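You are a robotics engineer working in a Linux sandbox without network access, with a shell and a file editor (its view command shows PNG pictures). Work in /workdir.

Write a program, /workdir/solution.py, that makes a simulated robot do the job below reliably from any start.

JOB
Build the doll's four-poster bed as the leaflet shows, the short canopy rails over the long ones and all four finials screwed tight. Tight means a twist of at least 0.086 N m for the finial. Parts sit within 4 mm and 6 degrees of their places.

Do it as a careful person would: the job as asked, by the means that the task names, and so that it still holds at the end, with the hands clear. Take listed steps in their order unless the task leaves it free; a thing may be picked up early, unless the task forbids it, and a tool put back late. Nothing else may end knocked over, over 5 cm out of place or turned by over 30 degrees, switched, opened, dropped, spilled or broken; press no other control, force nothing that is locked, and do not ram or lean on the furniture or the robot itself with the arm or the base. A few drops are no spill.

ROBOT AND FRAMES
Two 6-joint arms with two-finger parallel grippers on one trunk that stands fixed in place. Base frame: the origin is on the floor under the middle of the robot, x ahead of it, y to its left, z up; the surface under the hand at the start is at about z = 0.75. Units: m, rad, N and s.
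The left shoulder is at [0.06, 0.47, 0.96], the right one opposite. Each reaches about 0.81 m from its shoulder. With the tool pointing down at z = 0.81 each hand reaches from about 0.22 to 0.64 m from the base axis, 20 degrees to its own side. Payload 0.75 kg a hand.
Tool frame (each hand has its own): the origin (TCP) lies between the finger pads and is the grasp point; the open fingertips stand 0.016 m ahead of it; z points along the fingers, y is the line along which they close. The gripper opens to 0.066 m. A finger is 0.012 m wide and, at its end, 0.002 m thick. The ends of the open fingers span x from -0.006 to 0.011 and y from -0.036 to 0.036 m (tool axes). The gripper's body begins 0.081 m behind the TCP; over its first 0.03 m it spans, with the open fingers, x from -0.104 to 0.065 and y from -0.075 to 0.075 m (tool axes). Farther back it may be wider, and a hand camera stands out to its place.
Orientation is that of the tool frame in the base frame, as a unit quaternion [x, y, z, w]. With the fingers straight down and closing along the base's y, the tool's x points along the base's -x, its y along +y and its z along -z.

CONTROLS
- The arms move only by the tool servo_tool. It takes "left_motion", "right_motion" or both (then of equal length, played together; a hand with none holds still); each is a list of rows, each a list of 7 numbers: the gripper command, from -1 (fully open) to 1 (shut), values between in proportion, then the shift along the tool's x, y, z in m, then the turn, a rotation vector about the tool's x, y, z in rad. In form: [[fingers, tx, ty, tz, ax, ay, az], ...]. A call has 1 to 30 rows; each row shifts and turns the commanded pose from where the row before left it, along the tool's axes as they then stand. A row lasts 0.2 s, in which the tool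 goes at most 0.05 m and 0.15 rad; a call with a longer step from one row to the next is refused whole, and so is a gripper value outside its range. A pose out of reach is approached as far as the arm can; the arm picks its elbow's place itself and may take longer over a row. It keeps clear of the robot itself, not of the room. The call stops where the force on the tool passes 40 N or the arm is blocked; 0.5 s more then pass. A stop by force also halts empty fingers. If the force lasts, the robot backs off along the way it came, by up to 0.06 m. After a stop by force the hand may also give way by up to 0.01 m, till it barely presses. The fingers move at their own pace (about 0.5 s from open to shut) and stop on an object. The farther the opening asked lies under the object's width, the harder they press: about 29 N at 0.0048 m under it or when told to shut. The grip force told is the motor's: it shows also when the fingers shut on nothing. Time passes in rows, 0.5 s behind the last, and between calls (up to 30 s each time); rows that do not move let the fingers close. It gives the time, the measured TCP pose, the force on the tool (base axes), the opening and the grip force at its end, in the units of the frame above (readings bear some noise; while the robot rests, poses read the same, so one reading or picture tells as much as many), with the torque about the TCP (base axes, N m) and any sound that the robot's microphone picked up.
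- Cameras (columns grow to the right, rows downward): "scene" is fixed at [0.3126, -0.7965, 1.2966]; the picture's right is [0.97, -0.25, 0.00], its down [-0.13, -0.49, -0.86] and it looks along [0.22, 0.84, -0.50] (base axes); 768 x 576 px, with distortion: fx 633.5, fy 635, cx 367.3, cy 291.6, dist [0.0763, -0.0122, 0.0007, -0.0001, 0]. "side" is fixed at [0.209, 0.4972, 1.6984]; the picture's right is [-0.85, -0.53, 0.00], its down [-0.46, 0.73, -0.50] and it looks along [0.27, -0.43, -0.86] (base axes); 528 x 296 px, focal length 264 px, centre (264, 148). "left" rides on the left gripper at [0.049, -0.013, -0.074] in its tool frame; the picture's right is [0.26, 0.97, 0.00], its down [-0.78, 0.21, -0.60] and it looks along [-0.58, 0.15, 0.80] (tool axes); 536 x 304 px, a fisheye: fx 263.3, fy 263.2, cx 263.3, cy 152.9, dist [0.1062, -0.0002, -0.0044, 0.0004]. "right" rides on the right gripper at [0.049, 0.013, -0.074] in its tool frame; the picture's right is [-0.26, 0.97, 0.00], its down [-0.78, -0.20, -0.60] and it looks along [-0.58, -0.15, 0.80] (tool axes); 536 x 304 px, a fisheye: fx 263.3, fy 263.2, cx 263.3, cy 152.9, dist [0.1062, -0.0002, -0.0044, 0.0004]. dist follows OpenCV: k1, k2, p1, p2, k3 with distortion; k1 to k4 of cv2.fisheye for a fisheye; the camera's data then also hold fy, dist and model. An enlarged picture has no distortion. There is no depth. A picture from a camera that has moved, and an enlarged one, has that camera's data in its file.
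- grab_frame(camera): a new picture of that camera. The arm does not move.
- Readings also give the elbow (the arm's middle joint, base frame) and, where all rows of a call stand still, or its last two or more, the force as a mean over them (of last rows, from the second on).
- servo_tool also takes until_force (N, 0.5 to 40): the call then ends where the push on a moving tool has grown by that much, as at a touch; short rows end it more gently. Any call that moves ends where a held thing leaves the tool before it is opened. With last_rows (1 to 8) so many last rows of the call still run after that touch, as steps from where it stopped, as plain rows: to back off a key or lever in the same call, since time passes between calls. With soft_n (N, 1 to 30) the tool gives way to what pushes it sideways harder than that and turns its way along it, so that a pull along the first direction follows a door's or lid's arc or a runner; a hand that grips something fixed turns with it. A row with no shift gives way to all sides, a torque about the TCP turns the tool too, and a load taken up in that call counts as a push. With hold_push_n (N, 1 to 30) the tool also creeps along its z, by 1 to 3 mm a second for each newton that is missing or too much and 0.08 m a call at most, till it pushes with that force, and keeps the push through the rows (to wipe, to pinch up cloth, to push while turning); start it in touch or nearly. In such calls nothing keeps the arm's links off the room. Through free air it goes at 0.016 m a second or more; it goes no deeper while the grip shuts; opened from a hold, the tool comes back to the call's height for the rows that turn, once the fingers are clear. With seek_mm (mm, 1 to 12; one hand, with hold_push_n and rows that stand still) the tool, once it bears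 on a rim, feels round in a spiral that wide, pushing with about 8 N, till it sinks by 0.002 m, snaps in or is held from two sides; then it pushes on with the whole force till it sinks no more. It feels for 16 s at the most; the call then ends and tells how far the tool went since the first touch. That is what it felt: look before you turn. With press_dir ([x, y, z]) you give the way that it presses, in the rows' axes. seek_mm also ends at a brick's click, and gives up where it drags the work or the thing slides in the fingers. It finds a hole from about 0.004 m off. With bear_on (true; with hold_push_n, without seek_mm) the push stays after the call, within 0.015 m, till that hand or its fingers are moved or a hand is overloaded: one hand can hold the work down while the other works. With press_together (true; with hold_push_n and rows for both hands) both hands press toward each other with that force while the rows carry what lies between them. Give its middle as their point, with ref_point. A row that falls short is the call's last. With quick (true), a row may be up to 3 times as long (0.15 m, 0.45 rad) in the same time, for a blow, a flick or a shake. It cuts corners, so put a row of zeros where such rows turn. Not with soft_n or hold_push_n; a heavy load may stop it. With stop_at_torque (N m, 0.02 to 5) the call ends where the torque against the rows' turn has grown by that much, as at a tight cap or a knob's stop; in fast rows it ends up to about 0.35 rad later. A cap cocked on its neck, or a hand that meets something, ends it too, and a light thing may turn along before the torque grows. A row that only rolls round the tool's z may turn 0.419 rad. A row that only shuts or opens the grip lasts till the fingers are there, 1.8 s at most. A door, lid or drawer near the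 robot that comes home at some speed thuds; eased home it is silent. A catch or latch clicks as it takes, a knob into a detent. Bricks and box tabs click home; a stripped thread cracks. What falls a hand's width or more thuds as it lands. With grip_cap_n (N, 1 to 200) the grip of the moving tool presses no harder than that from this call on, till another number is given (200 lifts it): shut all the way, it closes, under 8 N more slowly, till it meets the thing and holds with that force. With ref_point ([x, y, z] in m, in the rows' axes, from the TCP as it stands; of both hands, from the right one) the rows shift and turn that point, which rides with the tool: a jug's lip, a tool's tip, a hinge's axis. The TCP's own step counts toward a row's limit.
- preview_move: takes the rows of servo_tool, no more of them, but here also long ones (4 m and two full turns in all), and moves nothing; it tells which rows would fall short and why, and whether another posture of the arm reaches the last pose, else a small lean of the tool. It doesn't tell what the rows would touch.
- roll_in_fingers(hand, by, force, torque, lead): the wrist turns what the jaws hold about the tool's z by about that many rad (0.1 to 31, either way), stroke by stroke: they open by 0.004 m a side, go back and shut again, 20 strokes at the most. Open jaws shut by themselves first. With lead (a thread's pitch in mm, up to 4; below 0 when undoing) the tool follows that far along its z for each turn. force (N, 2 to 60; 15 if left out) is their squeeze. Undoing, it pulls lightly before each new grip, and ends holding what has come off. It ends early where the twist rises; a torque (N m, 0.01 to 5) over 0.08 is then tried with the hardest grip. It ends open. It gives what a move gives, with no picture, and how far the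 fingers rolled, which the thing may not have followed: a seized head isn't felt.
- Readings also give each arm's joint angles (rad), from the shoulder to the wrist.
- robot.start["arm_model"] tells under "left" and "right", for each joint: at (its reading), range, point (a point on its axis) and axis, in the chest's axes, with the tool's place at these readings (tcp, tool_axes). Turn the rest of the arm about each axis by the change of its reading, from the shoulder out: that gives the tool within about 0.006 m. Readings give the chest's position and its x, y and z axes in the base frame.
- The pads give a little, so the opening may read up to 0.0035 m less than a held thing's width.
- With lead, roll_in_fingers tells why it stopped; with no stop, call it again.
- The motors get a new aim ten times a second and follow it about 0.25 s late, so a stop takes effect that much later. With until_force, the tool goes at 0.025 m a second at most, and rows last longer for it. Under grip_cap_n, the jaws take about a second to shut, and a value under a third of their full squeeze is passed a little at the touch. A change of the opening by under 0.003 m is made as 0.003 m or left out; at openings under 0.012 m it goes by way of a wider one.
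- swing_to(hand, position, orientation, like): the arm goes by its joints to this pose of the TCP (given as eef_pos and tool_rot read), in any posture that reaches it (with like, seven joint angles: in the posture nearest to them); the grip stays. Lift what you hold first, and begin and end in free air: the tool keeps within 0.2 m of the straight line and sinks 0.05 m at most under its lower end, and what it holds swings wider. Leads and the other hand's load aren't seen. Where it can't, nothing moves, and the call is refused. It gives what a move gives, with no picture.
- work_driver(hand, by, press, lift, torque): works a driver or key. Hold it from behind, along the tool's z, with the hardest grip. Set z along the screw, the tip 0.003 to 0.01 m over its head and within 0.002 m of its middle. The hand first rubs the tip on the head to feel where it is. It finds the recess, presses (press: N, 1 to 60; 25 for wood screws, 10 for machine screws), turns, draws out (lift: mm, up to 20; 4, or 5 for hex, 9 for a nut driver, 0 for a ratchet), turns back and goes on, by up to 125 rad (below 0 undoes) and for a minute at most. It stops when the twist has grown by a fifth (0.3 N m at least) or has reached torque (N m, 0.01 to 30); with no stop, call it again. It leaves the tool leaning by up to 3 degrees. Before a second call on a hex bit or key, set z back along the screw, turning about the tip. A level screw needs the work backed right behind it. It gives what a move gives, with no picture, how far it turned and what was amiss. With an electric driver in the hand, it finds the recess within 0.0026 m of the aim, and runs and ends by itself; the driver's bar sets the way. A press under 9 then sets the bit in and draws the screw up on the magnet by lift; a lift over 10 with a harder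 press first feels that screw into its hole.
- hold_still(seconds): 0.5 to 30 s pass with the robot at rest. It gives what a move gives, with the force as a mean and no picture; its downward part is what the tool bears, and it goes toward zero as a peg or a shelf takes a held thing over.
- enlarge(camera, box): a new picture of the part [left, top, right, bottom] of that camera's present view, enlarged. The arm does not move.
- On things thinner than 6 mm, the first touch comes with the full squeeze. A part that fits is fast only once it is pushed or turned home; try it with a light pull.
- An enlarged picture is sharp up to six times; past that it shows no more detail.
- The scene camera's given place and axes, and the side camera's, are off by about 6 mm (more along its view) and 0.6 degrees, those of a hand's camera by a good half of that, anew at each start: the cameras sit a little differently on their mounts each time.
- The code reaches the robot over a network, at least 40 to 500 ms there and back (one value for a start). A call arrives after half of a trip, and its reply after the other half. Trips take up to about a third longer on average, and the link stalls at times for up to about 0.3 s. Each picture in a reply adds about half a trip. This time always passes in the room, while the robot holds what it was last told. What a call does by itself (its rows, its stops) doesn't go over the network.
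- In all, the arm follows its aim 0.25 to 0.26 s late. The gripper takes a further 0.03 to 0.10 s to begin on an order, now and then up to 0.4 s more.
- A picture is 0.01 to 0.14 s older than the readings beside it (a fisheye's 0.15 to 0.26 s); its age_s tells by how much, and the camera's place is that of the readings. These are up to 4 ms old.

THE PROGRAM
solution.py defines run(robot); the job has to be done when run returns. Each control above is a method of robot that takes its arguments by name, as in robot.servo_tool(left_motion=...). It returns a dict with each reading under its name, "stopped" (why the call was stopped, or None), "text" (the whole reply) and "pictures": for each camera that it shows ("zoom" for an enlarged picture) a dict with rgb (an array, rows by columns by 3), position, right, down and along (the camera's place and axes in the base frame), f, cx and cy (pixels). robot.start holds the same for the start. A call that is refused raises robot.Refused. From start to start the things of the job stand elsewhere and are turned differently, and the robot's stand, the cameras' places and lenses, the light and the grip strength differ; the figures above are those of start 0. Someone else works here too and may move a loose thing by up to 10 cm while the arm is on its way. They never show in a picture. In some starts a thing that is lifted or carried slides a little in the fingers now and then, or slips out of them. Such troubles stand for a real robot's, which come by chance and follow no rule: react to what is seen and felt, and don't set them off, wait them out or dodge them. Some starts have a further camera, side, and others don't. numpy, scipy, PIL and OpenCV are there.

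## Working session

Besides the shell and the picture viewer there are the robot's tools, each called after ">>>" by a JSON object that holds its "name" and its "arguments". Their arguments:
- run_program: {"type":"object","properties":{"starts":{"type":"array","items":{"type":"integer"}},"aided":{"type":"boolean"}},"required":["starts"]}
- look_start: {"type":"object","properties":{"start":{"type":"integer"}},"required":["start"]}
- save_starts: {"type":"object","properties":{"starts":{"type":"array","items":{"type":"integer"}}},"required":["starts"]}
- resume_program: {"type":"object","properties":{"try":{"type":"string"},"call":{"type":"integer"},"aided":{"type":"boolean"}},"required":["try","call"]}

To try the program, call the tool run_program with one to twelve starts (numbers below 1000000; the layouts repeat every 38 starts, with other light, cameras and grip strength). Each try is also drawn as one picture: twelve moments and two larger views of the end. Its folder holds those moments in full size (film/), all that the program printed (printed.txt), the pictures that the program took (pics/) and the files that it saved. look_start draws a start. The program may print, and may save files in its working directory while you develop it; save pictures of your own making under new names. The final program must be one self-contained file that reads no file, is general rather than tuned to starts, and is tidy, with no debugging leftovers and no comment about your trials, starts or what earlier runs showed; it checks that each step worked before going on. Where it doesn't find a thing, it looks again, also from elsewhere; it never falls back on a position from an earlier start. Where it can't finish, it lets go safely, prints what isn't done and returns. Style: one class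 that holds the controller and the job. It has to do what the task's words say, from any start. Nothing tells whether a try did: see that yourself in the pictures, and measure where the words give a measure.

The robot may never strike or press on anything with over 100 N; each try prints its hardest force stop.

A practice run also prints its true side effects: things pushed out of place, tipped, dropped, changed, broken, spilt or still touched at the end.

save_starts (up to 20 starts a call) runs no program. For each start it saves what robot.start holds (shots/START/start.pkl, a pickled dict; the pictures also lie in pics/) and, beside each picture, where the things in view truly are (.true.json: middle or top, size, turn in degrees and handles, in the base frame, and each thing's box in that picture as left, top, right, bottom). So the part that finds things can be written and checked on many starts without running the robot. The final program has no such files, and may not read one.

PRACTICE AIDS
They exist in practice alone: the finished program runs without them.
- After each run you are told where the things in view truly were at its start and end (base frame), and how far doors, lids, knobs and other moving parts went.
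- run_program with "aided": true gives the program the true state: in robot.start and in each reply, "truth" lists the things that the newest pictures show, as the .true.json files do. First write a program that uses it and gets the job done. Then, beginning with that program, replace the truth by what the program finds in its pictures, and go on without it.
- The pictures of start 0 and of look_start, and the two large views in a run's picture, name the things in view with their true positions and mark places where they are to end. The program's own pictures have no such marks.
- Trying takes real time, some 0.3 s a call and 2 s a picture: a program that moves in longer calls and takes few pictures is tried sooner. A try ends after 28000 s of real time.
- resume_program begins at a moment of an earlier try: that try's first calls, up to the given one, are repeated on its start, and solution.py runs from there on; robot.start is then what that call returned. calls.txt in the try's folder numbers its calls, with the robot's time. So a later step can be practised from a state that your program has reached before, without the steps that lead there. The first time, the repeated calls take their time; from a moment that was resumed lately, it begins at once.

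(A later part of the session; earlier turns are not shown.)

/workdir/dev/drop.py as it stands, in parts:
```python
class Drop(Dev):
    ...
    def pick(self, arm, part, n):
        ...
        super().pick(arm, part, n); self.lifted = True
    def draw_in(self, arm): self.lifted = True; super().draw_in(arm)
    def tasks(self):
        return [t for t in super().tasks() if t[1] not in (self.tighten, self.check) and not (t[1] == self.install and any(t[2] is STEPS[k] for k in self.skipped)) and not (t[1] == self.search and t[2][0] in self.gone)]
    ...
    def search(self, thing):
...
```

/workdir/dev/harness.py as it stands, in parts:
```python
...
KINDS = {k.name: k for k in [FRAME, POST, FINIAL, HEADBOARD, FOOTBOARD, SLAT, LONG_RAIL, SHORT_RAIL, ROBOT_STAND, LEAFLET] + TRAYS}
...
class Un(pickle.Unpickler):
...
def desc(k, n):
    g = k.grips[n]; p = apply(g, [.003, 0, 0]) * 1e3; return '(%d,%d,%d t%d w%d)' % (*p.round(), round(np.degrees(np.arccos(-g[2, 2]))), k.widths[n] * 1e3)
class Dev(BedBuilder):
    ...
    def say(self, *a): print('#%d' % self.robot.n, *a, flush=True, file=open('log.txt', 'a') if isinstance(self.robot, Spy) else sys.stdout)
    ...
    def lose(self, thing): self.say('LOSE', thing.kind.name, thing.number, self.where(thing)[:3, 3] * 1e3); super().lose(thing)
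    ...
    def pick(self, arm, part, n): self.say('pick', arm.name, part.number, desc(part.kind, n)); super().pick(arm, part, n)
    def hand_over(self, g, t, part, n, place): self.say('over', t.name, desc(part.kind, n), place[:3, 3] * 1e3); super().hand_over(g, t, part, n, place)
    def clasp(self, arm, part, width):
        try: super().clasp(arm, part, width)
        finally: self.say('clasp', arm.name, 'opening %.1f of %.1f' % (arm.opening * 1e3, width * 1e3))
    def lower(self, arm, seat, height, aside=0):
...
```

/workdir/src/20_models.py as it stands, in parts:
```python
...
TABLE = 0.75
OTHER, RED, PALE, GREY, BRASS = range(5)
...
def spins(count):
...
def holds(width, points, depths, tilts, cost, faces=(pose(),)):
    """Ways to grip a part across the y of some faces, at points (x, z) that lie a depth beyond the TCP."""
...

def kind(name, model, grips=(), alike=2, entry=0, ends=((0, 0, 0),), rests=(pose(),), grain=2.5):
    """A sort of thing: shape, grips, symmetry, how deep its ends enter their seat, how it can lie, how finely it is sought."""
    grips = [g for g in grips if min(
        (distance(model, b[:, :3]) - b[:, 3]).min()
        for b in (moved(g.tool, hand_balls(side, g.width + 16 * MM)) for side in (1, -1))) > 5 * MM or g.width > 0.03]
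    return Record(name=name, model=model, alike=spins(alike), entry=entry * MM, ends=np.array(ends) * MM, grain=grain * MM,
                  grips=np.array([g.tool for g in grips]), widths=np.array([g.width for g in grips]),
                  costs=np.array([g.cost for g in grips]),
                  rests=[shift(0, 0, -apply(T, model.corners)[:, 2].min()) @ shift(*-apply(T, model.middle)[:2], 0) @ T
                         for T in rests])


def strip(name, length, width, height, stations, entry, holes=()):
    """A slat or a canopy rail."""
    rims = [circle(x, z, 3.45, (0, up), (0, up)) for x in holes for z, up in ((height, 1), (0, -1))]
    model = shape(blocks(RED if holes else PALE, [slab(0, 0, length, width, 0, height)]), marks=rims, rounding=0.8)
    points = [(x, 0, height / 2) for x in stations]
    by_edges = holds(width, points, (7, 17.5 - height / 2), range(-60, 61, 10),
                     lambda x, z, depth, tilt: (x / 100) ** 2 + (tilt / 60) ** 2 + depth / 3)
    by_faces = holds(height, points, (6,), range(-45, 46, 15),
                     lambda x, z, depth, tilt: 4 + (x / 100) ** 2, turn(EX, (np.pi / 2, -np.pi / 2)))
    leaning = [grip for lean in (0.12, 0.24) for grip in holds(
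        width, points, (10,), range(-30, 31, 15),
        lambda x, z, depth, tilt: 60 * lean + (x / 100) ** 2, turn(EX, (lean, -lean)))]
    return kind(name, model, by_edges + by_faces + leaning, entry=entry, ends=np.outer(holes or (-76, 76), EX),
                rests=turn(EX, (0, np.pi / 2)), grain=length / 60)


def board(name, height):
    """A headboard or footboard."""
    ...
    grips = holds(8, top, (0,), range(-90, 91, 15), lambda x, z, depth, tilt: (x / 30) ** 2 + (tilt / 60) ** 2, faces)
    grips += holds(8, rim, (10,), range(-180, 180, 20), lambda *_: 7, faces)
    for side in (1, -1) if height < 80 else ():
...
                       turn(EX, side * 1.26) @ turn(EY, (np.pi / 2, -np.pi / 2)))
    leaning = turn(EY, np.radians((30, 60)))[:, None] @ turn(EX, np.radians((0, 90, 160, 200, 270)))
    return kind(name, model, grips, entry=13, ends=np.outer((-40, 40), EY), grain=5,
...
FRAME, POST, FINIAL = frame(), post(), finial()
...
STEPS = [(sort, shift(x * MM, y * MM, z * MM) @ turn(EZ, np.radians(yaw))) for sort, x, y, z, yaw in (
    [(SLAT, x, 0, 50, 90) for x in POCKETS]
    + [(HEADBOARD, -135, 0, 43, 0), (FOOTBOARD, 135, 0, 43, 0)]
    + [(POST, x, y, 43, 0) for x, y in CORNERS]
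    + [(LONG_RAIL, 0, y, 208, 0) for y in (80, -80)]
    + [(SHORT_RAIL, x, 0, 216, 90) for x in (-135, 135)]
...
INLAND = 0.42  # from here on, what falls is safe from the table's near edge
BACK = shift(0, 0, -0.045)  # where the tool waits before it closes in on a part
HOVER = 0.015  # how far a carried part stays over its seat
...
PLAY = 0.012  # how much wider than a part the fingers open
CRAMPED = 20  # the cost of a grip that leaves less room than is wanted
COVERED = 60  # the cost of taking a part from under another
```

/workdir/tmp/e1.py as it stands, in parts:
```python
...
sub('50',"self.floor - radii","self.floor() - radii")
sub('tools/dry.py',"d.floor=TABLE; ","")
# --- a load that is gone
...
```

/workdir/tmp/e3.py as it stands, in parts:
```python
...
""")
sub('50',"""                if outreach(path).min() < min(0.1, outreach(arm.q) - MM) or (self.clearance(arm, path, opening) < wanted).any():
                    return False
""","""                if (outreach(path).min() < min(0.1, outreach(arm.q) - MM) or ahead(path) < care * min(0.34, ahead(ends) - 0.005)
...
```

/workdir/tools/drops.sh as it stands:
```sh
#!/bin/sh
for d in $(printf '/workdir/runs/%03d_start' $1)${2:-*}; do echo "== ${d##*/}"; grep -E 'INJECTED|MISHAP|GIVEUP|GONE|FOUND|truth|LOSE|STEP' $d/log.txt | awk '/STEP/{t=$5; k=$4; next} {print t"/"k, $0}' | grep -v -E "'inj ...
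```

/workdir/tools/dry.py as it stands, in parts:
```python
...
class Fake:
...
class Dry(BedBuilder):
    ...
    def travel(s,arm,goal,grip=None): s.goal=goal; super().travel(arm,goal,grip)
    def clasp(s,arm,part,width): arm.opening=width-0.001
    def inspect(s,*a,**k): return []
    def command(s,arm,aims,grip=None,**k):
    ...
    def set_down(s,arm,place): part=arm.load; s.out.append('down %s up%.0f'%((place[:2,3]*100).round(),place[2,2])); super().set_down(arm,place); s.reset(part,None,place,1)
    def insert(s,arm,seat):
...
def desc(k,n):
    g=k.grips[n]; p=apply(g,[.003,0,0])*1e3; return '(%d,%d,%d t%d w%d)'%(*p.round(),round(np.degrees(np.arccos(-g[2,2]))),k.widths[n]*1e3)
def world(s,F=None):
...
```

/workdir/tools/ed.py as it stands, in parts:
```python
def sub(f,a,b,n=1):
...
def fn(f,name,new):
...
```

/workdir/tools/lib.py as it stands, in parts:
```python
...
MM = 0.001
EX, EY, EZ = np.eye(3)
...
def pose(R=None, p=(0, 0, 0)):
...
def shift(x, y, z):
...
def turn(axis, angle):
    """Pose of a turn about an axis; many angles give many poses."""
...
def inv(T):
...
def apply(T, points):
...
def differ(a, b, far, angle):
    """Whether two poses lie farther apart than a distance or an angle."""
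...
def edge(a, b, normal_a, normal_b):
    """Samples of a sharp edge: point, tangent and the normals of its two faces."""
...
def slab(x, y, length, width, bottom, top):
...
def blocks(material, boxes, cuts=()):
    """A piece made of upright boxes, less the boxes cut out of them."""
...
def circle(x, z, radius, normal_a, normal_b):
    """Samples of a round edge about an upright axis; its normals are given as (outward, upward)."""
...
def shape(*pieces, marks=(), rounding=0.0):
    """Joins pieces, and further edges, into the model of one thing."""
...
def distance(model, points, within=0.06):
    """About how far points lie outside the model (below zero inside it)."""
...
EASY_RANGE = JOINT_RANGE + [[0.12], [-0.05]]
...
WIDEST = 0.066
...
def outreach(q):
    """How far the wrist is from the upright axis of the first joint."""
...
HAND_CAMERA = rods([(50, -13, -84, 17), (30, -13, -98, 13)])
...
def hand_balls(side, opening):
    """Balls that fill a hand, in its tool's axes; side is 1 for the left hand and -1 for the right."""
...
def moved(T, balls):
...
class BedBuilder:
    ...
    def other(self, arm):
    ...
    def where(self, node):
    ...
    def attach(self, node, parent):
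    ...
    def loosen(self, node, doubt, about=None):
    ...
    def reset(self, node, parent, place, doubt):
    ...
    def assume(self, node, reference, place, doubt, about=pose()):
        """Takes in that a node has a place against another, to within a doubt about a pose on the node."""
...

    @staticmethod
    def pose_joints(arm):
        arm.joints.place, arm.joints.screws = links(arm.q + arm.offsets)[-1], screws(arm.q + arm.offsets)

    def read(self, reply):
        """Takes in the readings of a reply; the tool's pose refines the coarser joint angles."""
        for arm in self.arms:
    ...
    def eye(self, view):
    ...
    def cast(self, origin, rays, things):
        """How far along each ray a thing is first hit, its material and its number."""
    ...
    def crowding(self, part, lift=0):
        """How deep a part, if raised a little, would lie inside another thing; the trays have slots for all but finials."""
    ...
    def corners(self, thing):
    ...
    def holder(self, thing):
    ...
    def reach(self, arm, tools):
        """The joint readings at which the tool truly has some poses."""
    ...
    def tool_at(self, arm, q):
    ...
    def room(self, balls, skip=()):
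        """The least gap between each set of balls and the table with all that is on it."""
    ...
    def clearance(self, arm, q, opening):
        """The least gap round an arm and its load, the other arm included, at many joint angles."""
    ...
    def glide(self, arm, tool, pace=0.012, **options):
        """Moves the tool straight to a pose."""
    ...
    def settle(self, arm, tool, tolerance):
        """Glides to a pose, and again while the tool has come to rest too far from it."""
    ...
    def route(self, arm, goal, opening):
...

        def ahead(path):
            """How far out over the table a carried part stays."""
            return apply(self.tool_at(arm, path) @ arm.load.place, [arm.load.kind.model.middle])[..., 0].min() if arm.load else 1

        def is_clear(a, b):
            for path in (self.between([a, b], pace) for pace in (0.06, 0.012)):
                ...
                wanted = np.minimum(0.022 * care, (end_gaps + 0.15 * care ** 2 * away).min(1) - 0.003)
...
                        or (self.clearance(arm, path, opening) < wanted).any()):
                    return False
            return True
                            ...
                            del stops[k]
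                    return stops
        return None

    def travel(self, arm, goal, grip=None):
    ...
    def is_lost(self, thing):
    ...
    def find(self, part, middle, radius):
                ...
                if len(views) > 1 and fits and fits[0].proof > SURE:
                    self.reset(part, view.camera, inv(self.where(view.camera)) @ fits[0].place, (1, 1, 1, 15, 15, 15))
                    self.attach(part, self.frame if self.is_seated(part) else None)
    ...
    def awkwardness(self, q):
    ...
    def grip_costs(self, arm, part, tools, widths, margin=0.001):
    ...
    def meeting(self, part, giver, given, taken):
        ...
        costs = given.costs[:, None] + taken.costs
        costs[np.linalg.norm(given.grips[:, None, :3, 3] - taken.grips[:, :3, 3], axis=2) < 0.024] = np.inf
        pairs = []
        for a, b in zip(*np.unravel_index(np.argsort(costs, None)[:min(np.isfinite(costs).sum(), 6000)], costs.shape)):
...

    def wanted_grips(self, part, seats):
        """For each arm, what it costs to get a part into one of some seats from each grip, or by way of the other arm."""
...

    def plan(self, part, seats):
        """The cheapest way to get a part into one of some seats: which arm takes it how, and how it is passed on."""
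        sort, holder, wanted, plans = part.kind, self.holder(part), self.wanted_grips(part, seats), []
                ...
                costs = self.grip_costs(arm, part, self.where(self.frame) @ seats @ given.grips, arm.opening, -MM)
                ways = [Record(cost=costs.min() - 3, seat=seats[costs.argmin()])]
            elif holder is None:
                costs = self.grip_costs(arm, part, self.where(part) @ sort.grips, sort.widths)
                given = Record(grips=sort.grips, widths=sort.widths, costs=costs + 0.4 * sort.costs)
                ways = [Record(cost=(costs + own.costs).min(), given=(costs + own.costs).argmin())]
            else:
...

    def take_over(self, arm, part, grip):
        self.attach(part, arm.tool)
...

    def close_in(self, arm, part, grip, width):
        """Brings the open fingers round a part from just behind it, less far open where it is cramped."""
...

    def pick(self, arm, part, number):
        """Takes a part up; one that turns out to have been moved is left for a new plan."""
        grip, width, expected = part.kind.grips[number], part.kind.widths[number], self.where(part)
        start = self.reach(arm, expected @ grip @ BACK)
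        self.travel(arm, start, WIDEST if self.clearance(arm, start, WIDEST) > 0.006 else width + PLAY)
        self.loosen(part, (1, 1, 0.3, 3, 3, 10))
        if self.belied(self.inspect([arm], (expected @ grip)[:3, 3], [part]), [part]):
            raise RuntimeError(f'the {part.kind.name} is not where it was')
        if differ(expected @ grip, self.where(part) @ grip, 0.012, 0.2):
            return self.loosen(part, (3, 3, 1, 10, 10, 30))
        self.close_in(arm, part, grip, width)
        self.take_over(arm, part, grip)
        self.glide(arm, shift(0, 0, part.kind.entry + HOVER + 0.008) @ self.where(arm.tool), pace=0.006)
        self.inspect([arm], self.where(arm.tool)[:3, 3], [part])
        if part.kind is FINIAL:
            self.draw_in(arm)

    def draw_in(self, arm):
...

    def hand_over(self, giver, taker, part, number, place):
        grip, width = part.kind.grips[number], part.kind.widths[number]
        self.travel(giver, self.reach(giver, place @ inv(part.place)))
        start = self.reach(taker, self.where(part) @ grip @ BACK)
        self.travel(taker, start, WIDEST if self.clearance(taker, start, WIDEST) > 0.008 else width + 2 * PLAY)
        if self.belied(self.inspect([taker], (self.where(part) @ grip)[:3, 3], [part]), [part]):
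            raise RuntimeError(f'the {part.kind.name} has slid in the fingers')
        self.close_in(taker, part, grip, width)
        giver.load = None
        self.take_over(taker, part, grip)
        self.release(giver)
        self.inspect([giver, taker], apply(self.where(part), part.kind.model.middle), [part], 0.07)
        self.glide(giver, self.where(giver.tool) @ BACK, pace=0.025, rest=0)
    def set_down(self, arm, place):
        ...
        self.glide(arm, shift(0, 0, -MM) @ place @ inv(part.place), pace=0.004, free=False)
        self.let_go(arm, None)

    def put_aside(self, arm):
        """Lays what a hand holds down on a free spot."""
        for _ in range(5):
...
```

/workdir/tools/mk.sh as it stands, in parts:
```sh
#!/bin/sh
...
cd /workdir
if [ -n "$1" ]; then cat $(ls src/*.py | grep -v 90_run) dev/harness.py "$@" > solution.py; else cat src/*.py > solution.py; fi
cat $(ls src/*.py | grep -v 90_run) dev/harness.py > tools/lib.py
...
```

```bash
cd /workdir && python3 - <<'E'
import sys; sys.path.insert(0,'tools')
from ed import *
fn('20','holds','''def holds(width, points, depths, tilts, cost, faces=(pose(),), leans=(0,)):
    """Ways to grip a part across the y of some faces, at points that lie a depth beyond the TCP.

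    With a lean the fingers close in askew, and the part swings square between them as it is lifted.
    """
    grips = []
    for (x, y, z), depth, tilt, face, flip, lean in itertools.product(points, depths, tilts, faces, spins(2), leans):
        at, askew = shift(x * MM, y * MM, z * MM) @ face @ turn(EY, np.pi - np.radians(tilt)) @ flip, abs(np.sin(lean))
        grips.append(Record(tool=at @ shift(-3 * MM, 0, -depth * MM), width=width * MM, span=(width + 11 * askew) * MM,
                            approach=at @ turn(EX, lean) @ shift(-3 * MM, 0, -(depth + 5.6 * askew) * MM),
                            cost=cost(x + y, z, depth, tilt) + 16 * askew))
    return grips
''')
fn('20','kind','''def kind(name, model, grips=(), alike=2, entry=0, ends=((0, 0, 0),), rests=(pose(),), grain=2.5):
    """A sort of thing: shape, grips, symmetry, how deep its ends enter their seat, how it can lie, how finely it is sought."""
    def gap(tool, opening):
        balls = moved(tool, np.r_[hand_balls(1, opening), HAND_CAMERA * (1, -1, 1, 1)])
        return (distance(model, balls[:, :3]) - balls[:, 3]).min()

    grips = [g for g in grips if gap(g.tool, g.width + 16 * MM) > 5 * MM and gap(g.approach, g.span + 12 * MM) > 3 * MM]
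    sort = Record(name=name, model=model, alike=spins(alike), entry=entry * MM, ends=np.array(ends) * MM, grain=grain * MM,
                  rests=[shift(*-apply(T, model.middle)[:2], -apply(T, model.corners)[:, 2].min()) @ T for T in rests],
                  turned_over=pose())
    sort.grips, sort.widths, sort.approaches, sort.spans, sort.costs = (
        np.array([getattr(g, field) for g in grips]) for field in ('tool', 'width', 'approach', 'span', 'cost'))
    return sort
''')
fn('20','strip','''def strip(name, length, width, height, stations, entry, holes=()):
    """A slat or a canopy rail."""
    rims = [circle(x, z, 3.45, (0, up), (0, up)) for x in holes for z, up in ((height, 1), (0, -1))]
    model = shape(blocks(RED if holes else PALE, [slab(0, 0, length, width, 0, height)]), marks=rims, rounding=0.8)
    points = [(x, 0, height / 2) for x in stations]
    grips = holds(width, points, (7, 17.5 - height / 2), range(-60, 61, 10),
                  lambda x, z, depth, tilt: (x / 100) ** 2 + (tilt / 60) ** 2 + depth / 3)
    grips += holds(height, points, (10,), range(-45, 46, 15), lambda x, *_: 4 + (x / 100) ** 2,
                   turn(EX, (np.pi / 2, -np.pi / 2)), (0, 0.3, -0.3, 0.6, -0.6))
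    for roll in (0.12, 0.25, 0.45):
        grips += holds(width * np.cos(roll) + height * np.sin(roll), points, (10,), range(-30, 31, 15),
                       lambda x, *_: 4 + 30 * roll + (x / 100) ** 2, turn(EX, (roll, -roll)))
    sort = kind(name, model, grips, entry=entry, ends=np.outer(holes or (-76, 76), EX), rests=turn(EX, (0, np.pi / 2)),
                grain=length / 60)
    sort.turned_over = shift(0, 0, height * MM) @ turn(EX, np.pi)
    return sort
''')
sub('20','''    for side in (1, -1) if height < 80 else ():
        grips += holds(36, [(0, 57.8 * side, 27.9)], (13.5,), (0,), lambda *_: 12,
                       turn(EX, side * 1.26) @ turn(EY, (np.pi / 2, -np.pi / 2)))
''','')
sub('20',"lambda *_: 7, faces)","lambda *_: 7, faces, (0, 0.4, -0.4, 0.7, -0.7))")
sub('60','''                    self.reset(part, view.camera, inv(self.where(view.camera)) @ fits[0].place, (1, 1, 1, 15, 15, 15))''','''                    place = max(fits[0].place, fits[0].place @ part.kind.turned_over, key=lambda T: T[2, 2])
                    self.reset(part, view.camera, inv(self.where(view.camera)) @ place, (1, 1, 1, 15, 15, 15))''')
sub('70','''                costs = self.grip_costs(arm, part, self.where(part) @ sort.grips, sort.widths)
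''','''                costs = self.grip_costs(arm, part, self.where(part) @ sort.approaches, sort.spans)
''')
sub('70','''    def plan(self, part, seats):
        """The cheapest way to get a part into one of some seats: which arm takes it how, and how it is passed on."""''','''    def plan(self, part, seats, detour):
        """The cheapest way to get a part into one of some seats: which arm takes it how, and how it is passed on."""''')
sub('70',"ways = [Record(cost=costs.min() - 3, seat","ways = [Record(cost=costs.min() - detour, seat")
sub('70',"Record(cost=(costs + own.costs).min(), given","Record(cost=(costs + own.costs).min() - detour, given")
fn('75','pick','''    def pick(self, arm, part, number):
        """Takes a part up; one that turns out to have been moved is left for a new plan."""
        sort = part.kind
        expected = self.where(part) @ sort.approaches[number]
        start = self.reach(arm, expected @ BACK)
        self.travel(arm, start, WIDEST if self.clearance(arm, start, WIDEST) > 0.006 else sort.spans[number] + PLAY)
        self.loosen(part, (1, 1, 0.3, 3, 3, 10))
        if self.belied(self.inspect([arm], expected[:3, 3], [part]), [part]):
            raise RuntimeError(f'the {sort.name} is not where it was')
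        if differ(expected, self.where(part) @ sort.approaches[number], 0.012, 0.2):
            return self.loosen(part, (3, 3, 1, 10, 10, 30))
        bottom = self.corners(part)[:, 2].min()
        self.clasp(arm, part, number)
        rise = bottom - self.corners(part)[:, 2].min() + sort.entry + HOVER + 0.008
        self.glide(arm, shift(0, 0, rise) @ self.where(arm.tool), pace=0.006)
        self.inspect([arm], self.where(arm.tool)[:3, 3], [part])
''')
fn('75','draw_in','')
fn('75','close_in','')
fn('75','take_over','')
fn('75','clasp','''    def clasp(self, arm, part, number):
        """Brings the fingers round a part from just behind it, less far open where it is cramped, and shuts them."""
        sort = part.kind
        grip, approach, span = sort.grips[number], sort.approaches[number], sort.spans[number]
        gap = self.room(self.balls(arm, self.reach(arm, self.where(part) @ approach), span + PLAY), [part])
        play = np.clip(PLAY + 2 * (gap - MM), PLAY / 2, PLAY)
        self.glide(arm, self.where(part) @ approach @ shift(0, 0, -0.03), grip=span + play, rest=0)
        self.settle(arm, self.where(part) @ approach, 1.5 * MM)
        self.set_fingers(arm, 0)
        if not sort.widths[number] - 0.005 < arm.opening < span + 0.004:
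            raise RuntimeError(f'the fingers did not get hold of the {sort.name}')
        self.attach(part, arm.tool)
        part.place = part.place @ approach @ inv(grip)
        self.loosen(part, np.multiply((1, 1, 1, 30, 30, 30), 1 + (span - sort.widths[number]) / 0.002), self.where(arm.tool))
        self.assume(part, arm.tool, inv(grip), (99, 0.4, 99, 25, 999, 25), grip)
        arm.load, self.other(arm).load = part, None
''')
fn('75','hand_over','''    def hand_over(self, giver, taker, part, number, place):
        grip, width = part.kind.grips[number], part.kind.widths[number]
        self.travel(giver, self.reach(giver, place @ inv(part.place)))
        start = self.reach(taker, self.where(part) @ grip @ BACK)
        self.travel(taker, start, WIDEST if self.clearance(taker, start, WIDEST) > 0.008 else width + 2 * PLAY)
        if self.belied(self.inspect([taker], (self.where(part) @ grip)[:3, 3], [part]), [part]):
            raise RuntimeError(f'the {part.kind.name} has slid in the fingers')
        self.clasp(taker, part, number)
        self.release(giver)
        self.inspect([giver, taker], apply(self.where(part), part.kind.model.middle), [part], 0.07)
        self.glide(giver, self.where(giver.tool) @ BACK, pace=0.025, rest=0)
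''')
sub('75','''        self.let_go(arm, None)

''','''        self.let_go(arm, None)
        self.assume(part, None, place, (3, 3, 0.4, 99, 99, 999), inv(pose(place[:3, :3])))

''')
fn('75','fetch','''    def shove(self, part):
        """Pushes a part that no hand can take a little way with the shut fingertips; it has to be found again."""
        way = min(self.pushes(part), key=lambda way: way.cost, default=None)
        if way:
            self.travel(way.arm, self.reach(way.arm, way.start @ BACK), MM)
            self.settle(way.arm, way.start, 1.5 * MM)
            self.lose(part)
            self.glide(way.arm, way.end, pace=0.004, free=False)
            self.glide(way.arm, way.end @ BACK)

    def fetch(self, parts, seats):
        """Gets one of some parts into a hand so that it can go into a seat; gives the arm and that seat."""
        for moves in range(8):
            parts = list(filter(self.holder, parts)) or parts
            plan = min((self.plan(part, seats, 3 * moves) for part in parts),
                       key=lambda plan: plan.cost + COVERED * (self.crowding(plan.part, 0.006) > 0))
            if not np.isfinite(plan.cost):
                continue
            if not plan.arm.load:
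                self.pick(plan.arm, plan.part, plan.given)
            elif hasattr(plan, 'seat'):
                return plan.arm, plan.seat
            elif plan.taker:
                self.hand_over(plan.arm, plan.taker, plan.part, plan.taken, plan.place)
            else:
                self.set_down(plan.arm, plan.place)
        if self.holder(plan.part):
            self.put_aside(plan.arm)
        elif not np.isfinite(plan.cost):
            self.shove(plan.part)
        raise RuntimeError(f'no grip brings the {plan.part.kind.name} to its place')
''')
sub('70','''    def wanted_grips(''','''    def pushes(self, part):
        """Ways to push a part along with the fingertips, the cheaper the better it can be taken afterward."""
        sort, place, count = part.kind, self.where(part), 150
        balls = moved(place, sort.model.balls)
        for ahead in (turn(EZ, self.random.random()) @ spins(12))[:, :3, 0]:
            move = shift(*ahead * self.random.uniform(0.025, 0.06))
            if self.room(moved(move, balls), [part]) < min(self.room(balls, [part]), 0) - 3 * MM:
                continue
            onward = min(self.grip_costs(arm, part, move @ place @ sort.approaches, sort.spans).min() for arm in self.arms)
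            onward = min(onward, 3 * CRAMPED) + 3 * self.peril(part, move @ place[None])[0]
            middle = apply(place, sort.model.middle)
            behind = middle + ahead * (self.cast(middle - ahead, ahead[None], [part])[0][0] - 1.015)
            starts = (turn(EZ, self.random.uniform(0, 7, count)) @ turn(EY, np.pi + self.random.normal(0, 0.3, count))
                      @ turn(EZ, self.random.uniform(0, 7, count)))
            starts[:, :3, 3] = behind - 0.0145 * starts[:, :3, 2]
            ends = shift(*0.01 * ahead) @ move @ starts
            for arm in self.arms:
                q = self.reach(arm, np.array([starts @ BACK, starts, (starts + ends) / 2, ends, ends @ BACK]))
                hands, costs = self.balls(arm, q, 0), self.awkwardness(q).max(0)
                clear = (self.room(hands[:2]).min(0) > MM) & (self.room(hands[2:], [part]).min(0) > 0)
                for k in np.flatnonzero(clear & np.isfinite(costs) & (np.ptp(q, axis=0).max(-1) < 0.8)):
                    yield Record(cost=costs[k] + onward, arm=arm, start=starts[k], end=ends[k])

    def wanted_grips(''')
sub('70','''        costs[np.linalg.norm(given.grips[:, None, :3, 3] - taken.grips[:, :3, 3], axis=2) < 0.024] = np.inf
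''','''        costs[cdist(given.grips[:, :3, 3], taken.grips[:, :3, 3]) < 0.024] = np.inf
        costs[:, part.kind.spans > taken.widths] = np.inf
''')
sub('50','''        def ahead(path):
            """How far out over the table a carried part stays."""
            return apply(self.tool_at(arm, path) @ arm.load.place, [arm.load.kind.model.middle])[..., 0].min() if arm.load else 1

''','')
sub('50','''                if (outreach(path).min() < min(0.1, outreach(arm.q) - MM) or ahead(path) < care * min(0.38, ahead(ends) - 0.005)
                        or (self.clearance(arm, path, opening) < wanted).any()):
''','''                if outreach(path).min() < min(0.1, outreach(arm.q) - MM) or (self.clearance(arm, path, opening) < wanted).any():
''')
sub('50','''                    return stops
        return None
''','''                    return self.safer(arm, stops, is_clear) if arm.load else stops
        return None

    def safer(self, arm, stops, is_clear):
        """Bends a clear way so that the load is carried low, not far and well in from the table's edge."""
        def risk(way):
            path = np.linspace(way[:-1], way[1:], 7)
            places = self.tool_at(arm, path) @ arm.load.place
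            steps = np.linalg.norm(np.diff(places * (0.1, 0.1, 0.1, 1), axis=0), axis=(2, 3))
            perils = self.peril(arm.load, places) + 0.5
            return (steps * (perils[1:] + perils[:-1])).sum()

        way = np.array([stops[0]] + [a + (b - a) * part for a, b in zip(stops, stops[1:]) for part in (0.3, 1)])
        least, checks = risk(way), 0
        for k in self.random.integers(1, len(way) - 1, 400):
            pulled = way[k] + ((way[k - 1] + way[k + 1]) / 2 - way[k]) * self.random.random(6) * self.random.random()
            trial, tool = way.copy(), shift(*self.random.normal(0, 0.025, 3)) @ self.tool_at(arm, pulled)
            trial[k] = np.clip(self.reach(arm, tool), *EASY_RANGE)
            if checks < 50 and risk(trial) < 0.99 * least:
                checks += 1
                if is_clear(trial[k - 1], trial[k]) and is_clear(trial[k], trial[k + 1]):
                    way, least = trial, risk(trial)
        return list(way)
''')
fn('70','peril','''    @staticmethod
    def peril(part, places):
        """The cost of having a part high up or near the table's edge."""
        x, _, z = np.moveaxis(apply(places, [part.kind.model.middle])[..., 0, :] - TABLE * EZ, -1, 0)
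        return 6 * z + (15 + 200 * z) * np.maximum(0, INLAND - x)
''')
sub('70',"self.peril(part, move @ place[None])[0]","self.peril(part, move @ place)")
sub('dev/harness.py','''    def clasp(self, arm, part, width):
        try: super().clasp(arm, part, width)
        finally: self.say('clasp', arm.name, 'opening %.1f of %.1f' % (arm.opening * 1e3, width * 1e3))''','''    def clasp(self, arm, part, n):
        try: super().clasp(arm, part, n)
        finally: self.say('clasp', arm.name, 'opening %.1f of %.1f' % (arm.opening * 1e3, part.kind.spans[n] * 1e3))
    def shove(self, part): super().shove(part); self.say('SHOVE', self.is_lost(part))''')
sub('dev/harness.py',"k.widths[n] * 1e3)","k.spans[n] * 1e3)")
sub('tools/dry.py',"    def clasp(s,arm,part,width): arm.opening=width-0.001\n","    def clasp(s,arm,part,n): s.w=part.kind.widths[n]-.001; super().clasp(arm,part,n)\n    def set_fingers(s,arm,o): arm.grip=o; arm.opening=o or s.w\n    def shove(s,part): t=time.process_time(); w=min(s.pushes(part),key=lambda w:w.cost,default=None); s.out.append('shove %s %.1fs'%(w and (round(w.cost),w.arm.name,((w.end-w.start)[:3,3]*1e3).round()),time.process_time()-t))\n")
sub('tools/dry.py',"k.widths[n]*1e3)","k.spans[n]*1e3)")
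sub('dev/drop.py',"    def draw_in(self, arm): self.lifted = True; super().draw_in(arm)\n","")
E
sed -i 's/FOUND|truth|LOSE|STEP/FOUND|truth|SHOVE|STEP/' tools/drops.sh
cat > tmp/t3.py <<'E'
import sys; sys.path.insert(0,'/workdir/tools')
import time; T=time.process_time()
from dry import *
import re
print({k.name:len(k.grips) for k in KINDS.values() if len(k.grips)},time.process_time()-T)
for r in sys.argv[1:]:
    log=open(rundir(r)+'/log.txt').read().split('\n'); seen=set()
    for l in log:
        if m:=re.search(r'STEP (\S+) (task\d\d)',l): k,task=m.groups()
        if 'no grip brings' in l and (k not in seen or int(k)>13):
            seen.add(k); d=Dry.__new__(Dry); d.__dict__.update(Un(open(rundir(r)+'/st/%s.pkl'%task,'rb')).load()); d.robot=Fake(None); d.out=[]
            sort,seat=STEPS[int(k)]; t=time.process_time(); parts=[p for p in d.things if p.kind is sort and not d.is_seated(p) and not d.is_lost(p)]
            for p in parts:
                if d.where(p)[2,2]<0: p.place=p.place@sort.turned_over
            ups=[(d.where(p)[2,:3]*100).round() for p in parts]
            try: d.insert(*d.fetch(parts,seat@sort.alike)); d.out.append('OK')
            except RuntimeError as e: d.out.append(str(e))
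            print(r,task,sort.name,*ups,*d.out,'%.1f'%(time.process_time()-t))
E
tools/mk.sh dev/drop.py; python3 tmp/t3.py 28.46 28.47 28.49 28.51
```

```text
2161 solution.py
{'post': 1080, 'finial': 528, 'headboard': 568, 'footboard': 626, 'slat': 1034, 'long rail': 1286, 'short rail': 1322} 2.449760688
28.46 task09 slat [ -9. -51.  86.] pick l(-51,0,12 t10 w26) q2 0.77 q4 1.25 OK 1.2
28.46 task20 headboard [-93.  -0. -37.] pick r(0,32,-2 t180 w12) over l(0,0,87 t0 w8) q2 1.20 q4 1.29 OK 1.6
28.46 task36 short rail [  1.  -1. 100.] [  1. -47.  88.] pick l(-75,-10,4 t90 w14) over r(50,0,11 t0 w18) over l(-3,-10,4 t90 w8) q2 1.24 q4 1.77 OK 2.4
28.47 task12 headboard [-100.   -0.    0.] pick r(0,-64,19 t100 w15) over l(0,0,87 t15 w8) q2 1.28 q4 1.02 OK 1.7
28.49 task10 footboard [-98.  -0. -21.] shove None 0.4s no grip brings the footboard to its place 0.8
28.49 task34 finial [-92. -40.  -4.] shove None 0.0s no grip brings the finial to its place 0.9
28.49 task39 finial [-97. -16. -19.] pick r(-9,-5,13 t90 w26) down [ 46. -40.] up-0 pick r(-9,-5,13 t90 w26) down [ 43. -36.] up-0 pick r(-9,-5,13 t90 w26) down [ 43. -39.] up-0 pick r(-9,-5,13 t90 w26) down [ 46. -39.] up-0 no grip brings the finial to its place 5.8
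28.51 task21 long rail [  -0. -100.    4.] pick r(-105,-10,4 t90 w14) over l(36,0,11 t10 w18) q2 1.04 q4 1.40 OK 2.1
```

```bash
cd /workdir && cat > tmp/t5.py <<'E'
import sys; sys.path.insert(0,'/workdir/tools')
from dry import *
def st(r,task):
    d=Dry.__new__(Dry); d.__dict__.update(Un(open(rundir(r)+'/st/%s.pkl'%task,'rb')).load()); d.robot=Fake(None); d.out=[]; return d
if __name__=='__main__':
  d=st('28.49','task39'); part=d.nodes[28]; sort,seat=STEPS[17]
  w=d.wanted_grips(part,seat@sort.alike)
  for a in w: print(sorted({desc(sort,k).split(' ',1)[1]+'%.0f'%a.costs[k] for k in np.flatnonzero(np.isfinite(a.costs))}))
  places=d.free_places(part,MM); print(len(places)); k=np.flatnonzero(FINIAL.grips[:,1,1]>.99); print([desc(sort,i) for i in k])
  for arm,t in zip(d.arms,w):
    c=d.grip_costs(arm,part,places[:,None]@t.grips[k],t.widths[k],.0015)
    for s in (0,1): m=(places[:,2,2]>.9)==s; print(arm.name,s,c[m].min(0),np.isfinite(c[m]).sum(0))
  for i in range(6):
    p=d.plan(part,seat@sort.alike,0); print(p.cost,p.arm.name,getattr(p,'place',np.eye(4))[:3,2:].T*100)
    if not p.arm.load:
        c=d.grip_costs(p.arm,part,d.where(part)@sort.grips,sort.widths); print([(desc(sort,i),c[i].round()) for i in np.argsort(c)[:14]])
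        d.pick(p.arm,part,p.given)
    else: d.set_down(p.arm,p.place)
E
python3 tmp/t5.py | sed 's/np.float64//g'
```

```text
['t65 w21)3', 't65 w21)4', 't78 w21)3', 't78 w21)4', 't90 w21)45', 't90 w21)5', 't90 w21)6']
['t0 w21)1', 't110 w21)7', 't15 w21)1', 't25 w21)1', 't35 w21)1', 't35 w21)2', 't45 w21)1', 't45 w21)2', 't55 w21)2', 't65 w21)2', 't65 w21)3', 't78 w21)3', 't78 w21)4', 't90 w21)4', 't90 w21)5']
209
['(0,0,14 t0 w21)', '(0,0,14 t0 w21)', '(-1,0,14 t15 w21)', '(1,0,14 t15 w21)', '(-2,0,14 t25 w21)', '(2,0,14 t25 w21)', '(-3,0,14 t35 w21)', '(3,0,14 t35 w21)', '(-4,0,13 t45 w21)', '(4,0,13 t45 w21)', '(-4,0,12 t55 w21)', '(4,0,12 t55 w21)', '(-5,0,12 t65 w21)', '(5,0,12 t65 w21)', '(-5,0,11 t78 w21)', '(5,0,11 t78 w21)', '(-5,0,9 t90 w21)', '(5,0,9 t90 w21)', '(-5,0,8 t110 w21)', '(5,0,8 t110 w21)', '(0,0,20 t0 w21)', '(0,0,20 t0 w21)', '(-3,0,19 t15 w21)', '(3,0,19 t15 w21)', '(-4,0,19 t25 w21)', '(4,0,19 t25 w21)', '(-6,0,18 t35 w21)', '(6,0,18 t35 w21)', '(-7,0,17 t45 w21)', '(7,0,17 t45 w21)', '(-8,0,15 t55 w21)', '(8,0,15 t55 w21)', '(-9,0,14 t65 w21)', '(9,0,14 t65 w21)', '(-10,0,12 t78 w21)', '(10,0,12 t78 w21)', '(-10,0,9 t90 w21)', '(10,0,9 t90 w21)', '(-9,0,6 t110 w21)', '(9,0,6 t110 w21)']
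left 0 [ inf  inf  inf  inf  inf  inf  inf  inf  inf  inf 43.8  inf 50.2  inf 53.9  inf 52.6  inf 58.1  inf  inf  inf  inf  inf  inf  inf  inf  inf 36.8  inf  1.4  inf  1.4  inf  1.4  inf  1.2  inf  1.5
  inf] [ 0  0  0  0  0  0  0  0  0  0 28  0 31  0 36  0 47  0 47  0  0  0  0  0  0  0  0  0  7  0 27  0 31  0 35  0 47  0 47  0]
left 1 [63.1 63.1  inf  inf  inf  inf  inf 59.8 63.2 51.9 54.5  inf  inf  inf  inf  inf  inf  inf  inf  inf  1.7  1.7  2.1  1.9 23.8  2.  25.8  2.  26.1  2.  24.3  inf  inf  inf  inf  inf  inf  inf  inf
  inf] [40 40  0  0  0  0  0 23 24 16 21  0  0  0  0  0  0  0  0  0 41 41 38 35 34 29 30 23 25 18 23  0  0  0  0  0  0  0  0  0]
right 0 [ inf  inf  inf  inf  inf  inf  inf  inf 35.7  inf 44.9  inf 51.3  inf 55.   inf 53.6  inf 58.8  inf  inf  inf  inf  inf  inf  inf  inf  inf  1.3  inf  1.4  inf  1.5  inf  1.4  inf  1.3  inf  1.6
  inf] [ 0  0  0  0  0  0  0  0 14  0 46  0 58  0 71  0 73  0 66  0  0  0  0  0  0  0  0  0 17  0 44  0 59  0 72  0 73  0 66  0]
right 1 [64.  64.   inf  inf  inf  inf  inf 60.9 63.9 53.1 55.1  inf  inf  inf  inf  inf  inf  inf  inf  inf  1.7  1.7  2.2  2.  24.5  2.1 26.7  2.1 26.8  2.  25.  54.   inf  inf  inf  inf  inf  inf  inf
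  inf] [51 51  0  0  0  0  0 27 24 18 17  0  0  0  0  0  0  0  0  0 51 51 50 51 43 36 29 28 24 21 16  4  0  0  0  0  0  0  0  0]
63.75762249640274 right [[-56.6  82.   -8.7]
 [ 43.6 -39.   78.3]]
[('(-9,-5,13 t90 w26)', (51.0)), ('(-7,-7,13 t90 w26)', (51.0)), ('(-10,-3,13 t90 w26)', (54.0)), ('(-7,-7,13 t90 w26)', (55.0)), ('(-9,-5,13 t90 w26)', (55.0)), ('(-10,-3,13 t90 w26)', (55.0)), ('(-5,-9,13 t90 w26)', (56.0)), ('(-10,0,13 t90 w26)', (60.0)), ('(-7,7,13 t90 w26)', (inf)), ('(-7,7,13 t90 w26)', (inf)), ('(-9,5,13 t90 w26)', (inf)), ('(-9,5,13 t90 w26)', (inf)), ('(-10,3,13 t90 w26)', (inf)), ('(-10,3,13 t90 w26)', (inf))]
10.651580301218289 right [[-64.5  75.9  -8.7]
 [ 43.2 -35.7  78.3]]
15.217997602033805 right [[-45.2  88.8  -8.7]
 [ 44.1 -38.   78.3]]
[('(-9,-5,13 t90 w26)', (2.0)), ('(-7,-7,13 t90 w26)', (2.0)), ('(-5,-9,13 t90 w26)', (2.0)), ('(-9,-5,13 t90 w26)', (4.0)), ('(-10,-3,13 t90 w26)', (24.0)), ('(-10,-3,13 t90 w26)', (25.0)), ('(-7,-2,17 t45 w21)', (42.0)), ('(-10,-3,9 t90 w21)', (43.0)), ('(-8,-2,15 t55 w21)', (45.0)), ('(-9,-2,14 t65 w21)', (46.0)), ('(-9,-3,12 t78 w21)', (46.0)), ('(-10,-3,9 t90 w21)', (48.0)), ('(-9,-2,6 t110 w21)', (49.0)), ('(-9,-2,6 t110 w21)', (50.0))]
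10.647959199378445 right [[-37.9  92.1  -8.7]
 [ 42.9 -39.9  78.3]]
15.262888523394611 right [[-71.1  69.8  -8.7]
 [ 45.9 -37.3  78.3]]
[('(-9,-5,13 t90 w26)', (2.0)), ('(-7,-7,13 t90 w26)', (2.0)), ('(-3,-10,13 t90 w26)', (2.0)), ('(-5,-9,13 t90 w26)', (2.0)), ('(-10,-3,13 t90 w26)', (25.0)), ('(-7,-2,17 t45 w21)', (42.0)), ('(-10,-3,9 t90 w21)', (43.0)), ('(-8,-2,15 t55 w21)', (45.0)), ('(-9,-3,12 t78 w21)', (46.0)), ('(-9,-2,14 t65 w21)', (46.0)), ('(-10,-3,9 t90 w21)', (49.0)), ('(-9,-2,6 t110 w21)', (49.0)), ('(-9,-2,6 t110 w21)', (50.0)), ('(-9,-3,12 t78 w21)', (55.0))]
10.723601358754623 right [[-69.8  71.1  -8.7]
 [ 47.5 -41.2  78.3]]
```

```bash
cd /workdir && ls && wc -l src/*.py && cat tools/mk.sh && cat tmp/t5.py && cat tmp/t3.py
```

```text
__pycache__
dev
pics
runs
shots
solution.py
src
start0
tmp
tools
   260 src/10_geom.py
   104 src/15_arm.py
   155 src/20_models.py
   144 src/25_pictures.py
   147 src/30_belief.py
   240 src/40_seeing.py
   196 src/50_moving.py
   177 src/60_survey.py
   156 src/70_planning.py
   138 src/75_handling.py
   103 src/76_fitting.py
    65 src/77_screwing.py
   109 src/80_job.py
     4 src/90_run.py
  1998 total
#!/bin/sh
# tools/mk.sh [dev/script.py]  -> solution.py (final if no script)
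cd /workdir
if [ -n "$1" ]; then cat $(ls src/*.py | grep -v 90_run) dev/harness.py "$@" > solution.py; else cat src/*.py > solution.py; fi
cat $(ls src/*.py | grep -v 90_run) dev/harness.py > tools/lib.py
python3 -m py_compile solution.py && wc -l solution.py
import sys; sys.path.insert(0,'/workdir/tools')
from dry import *
def st(r,task):
    d=Dry.__new__(Dry); d.__dict__.update(Un(open(rundir(r)+'/st/%s.pkl'%task,'rb')).load()); d.robot=Fake(None); d.out=[]; return d
if __name__=='__main__':
  d=st('28.49','task39'); part=d.nodes[28]; sort,seat=STEPS[17]
  w=d.wanted_grips(part,seat@sort.alike)
  for a in w: print(sorted({desc(sort,k).split(' ',1)[1]+'%.0f'%a.costs[k] for k in np.flatnonzero(np.isfinite(a.costs))}))
  places=d.free_places(part,MM); print(len(places)); k=np.flatnonzero(FINIAL.grips[:,1,1]>.99); print([desc(sort,i) for i in k])
  for arm,t in zip(d.arms,w):
    c=d.grip_costs(arm,part,places[:,None]@t.grips[k],t.widths[k],.0015)
    for s in (0,1): m=(places[:,2,2]>.9)==s; print(arm.name,s,c[m].min(0),np.isfinite(c[m]).sum(0))
  for i in range(6):
    p=d.plan(part,seat@sort.alike,0); print(p.cost,p.arm.name,getattr(p,'place',np.eye(4))[:3,2:].T*100)
    if not p.arm.load:
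        c=d.grip_costs(p.arm,part,d.where(part)@sort.grips,sort.widths); print([(desc(sort,i),c[i].round()) for i in np.argsort(c)[:14]])
        d.pick(p.arm,part,p.given)
    else: d.set_down(p.arm,p.place)
import sys; sys.path.insert(0,'/workdir/tools')
import time; T=time.process_time()
from dry import *
import re
print({k.name:len(k.grips) for k in KINDS.values() if len(k.grips)},time.process_time()-T)
for r in sys.argv[1:]:
    log=open(rundir(r)+'/log.txt').read().split('\n'); seen=set()
    for l in log:
        if m:=re.search(r'STEP (\S+) (task\d\d)',l): k,task=m.groups()
        if 'no grip brings' in l and (k not in seen or int(k)>13):
            seen.add(k); d=Dry.__new__(Dry); d.__dict__.update(Un(open(rundir(r)+'/st/%s.pkl'%task,'rb')).load()); d.robot=Fake(None); d.out=[]
            sort,seat=STEPS[int(k)]; t=time.process_time(); parts=[p for p in d.things if p.kind is sort and not d.is_seated(p) and not d.is_lost(p)]
            for p in parts:
                if d.where(p)[2,2]<0: p.place=p.place@sort.turned_over
            ups=[(d.where(p)[2,:3]*100).round() for p in parts]
            try: d.insert(*d.fetch(parts,seat@sort.alike)); d.out.append('OK')
            except RuntimeError as e: d.out.append(str(e))
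            print(r,task,sort.name,*ups,*d.out,'%.1f'%(time.process_time()-t))
```

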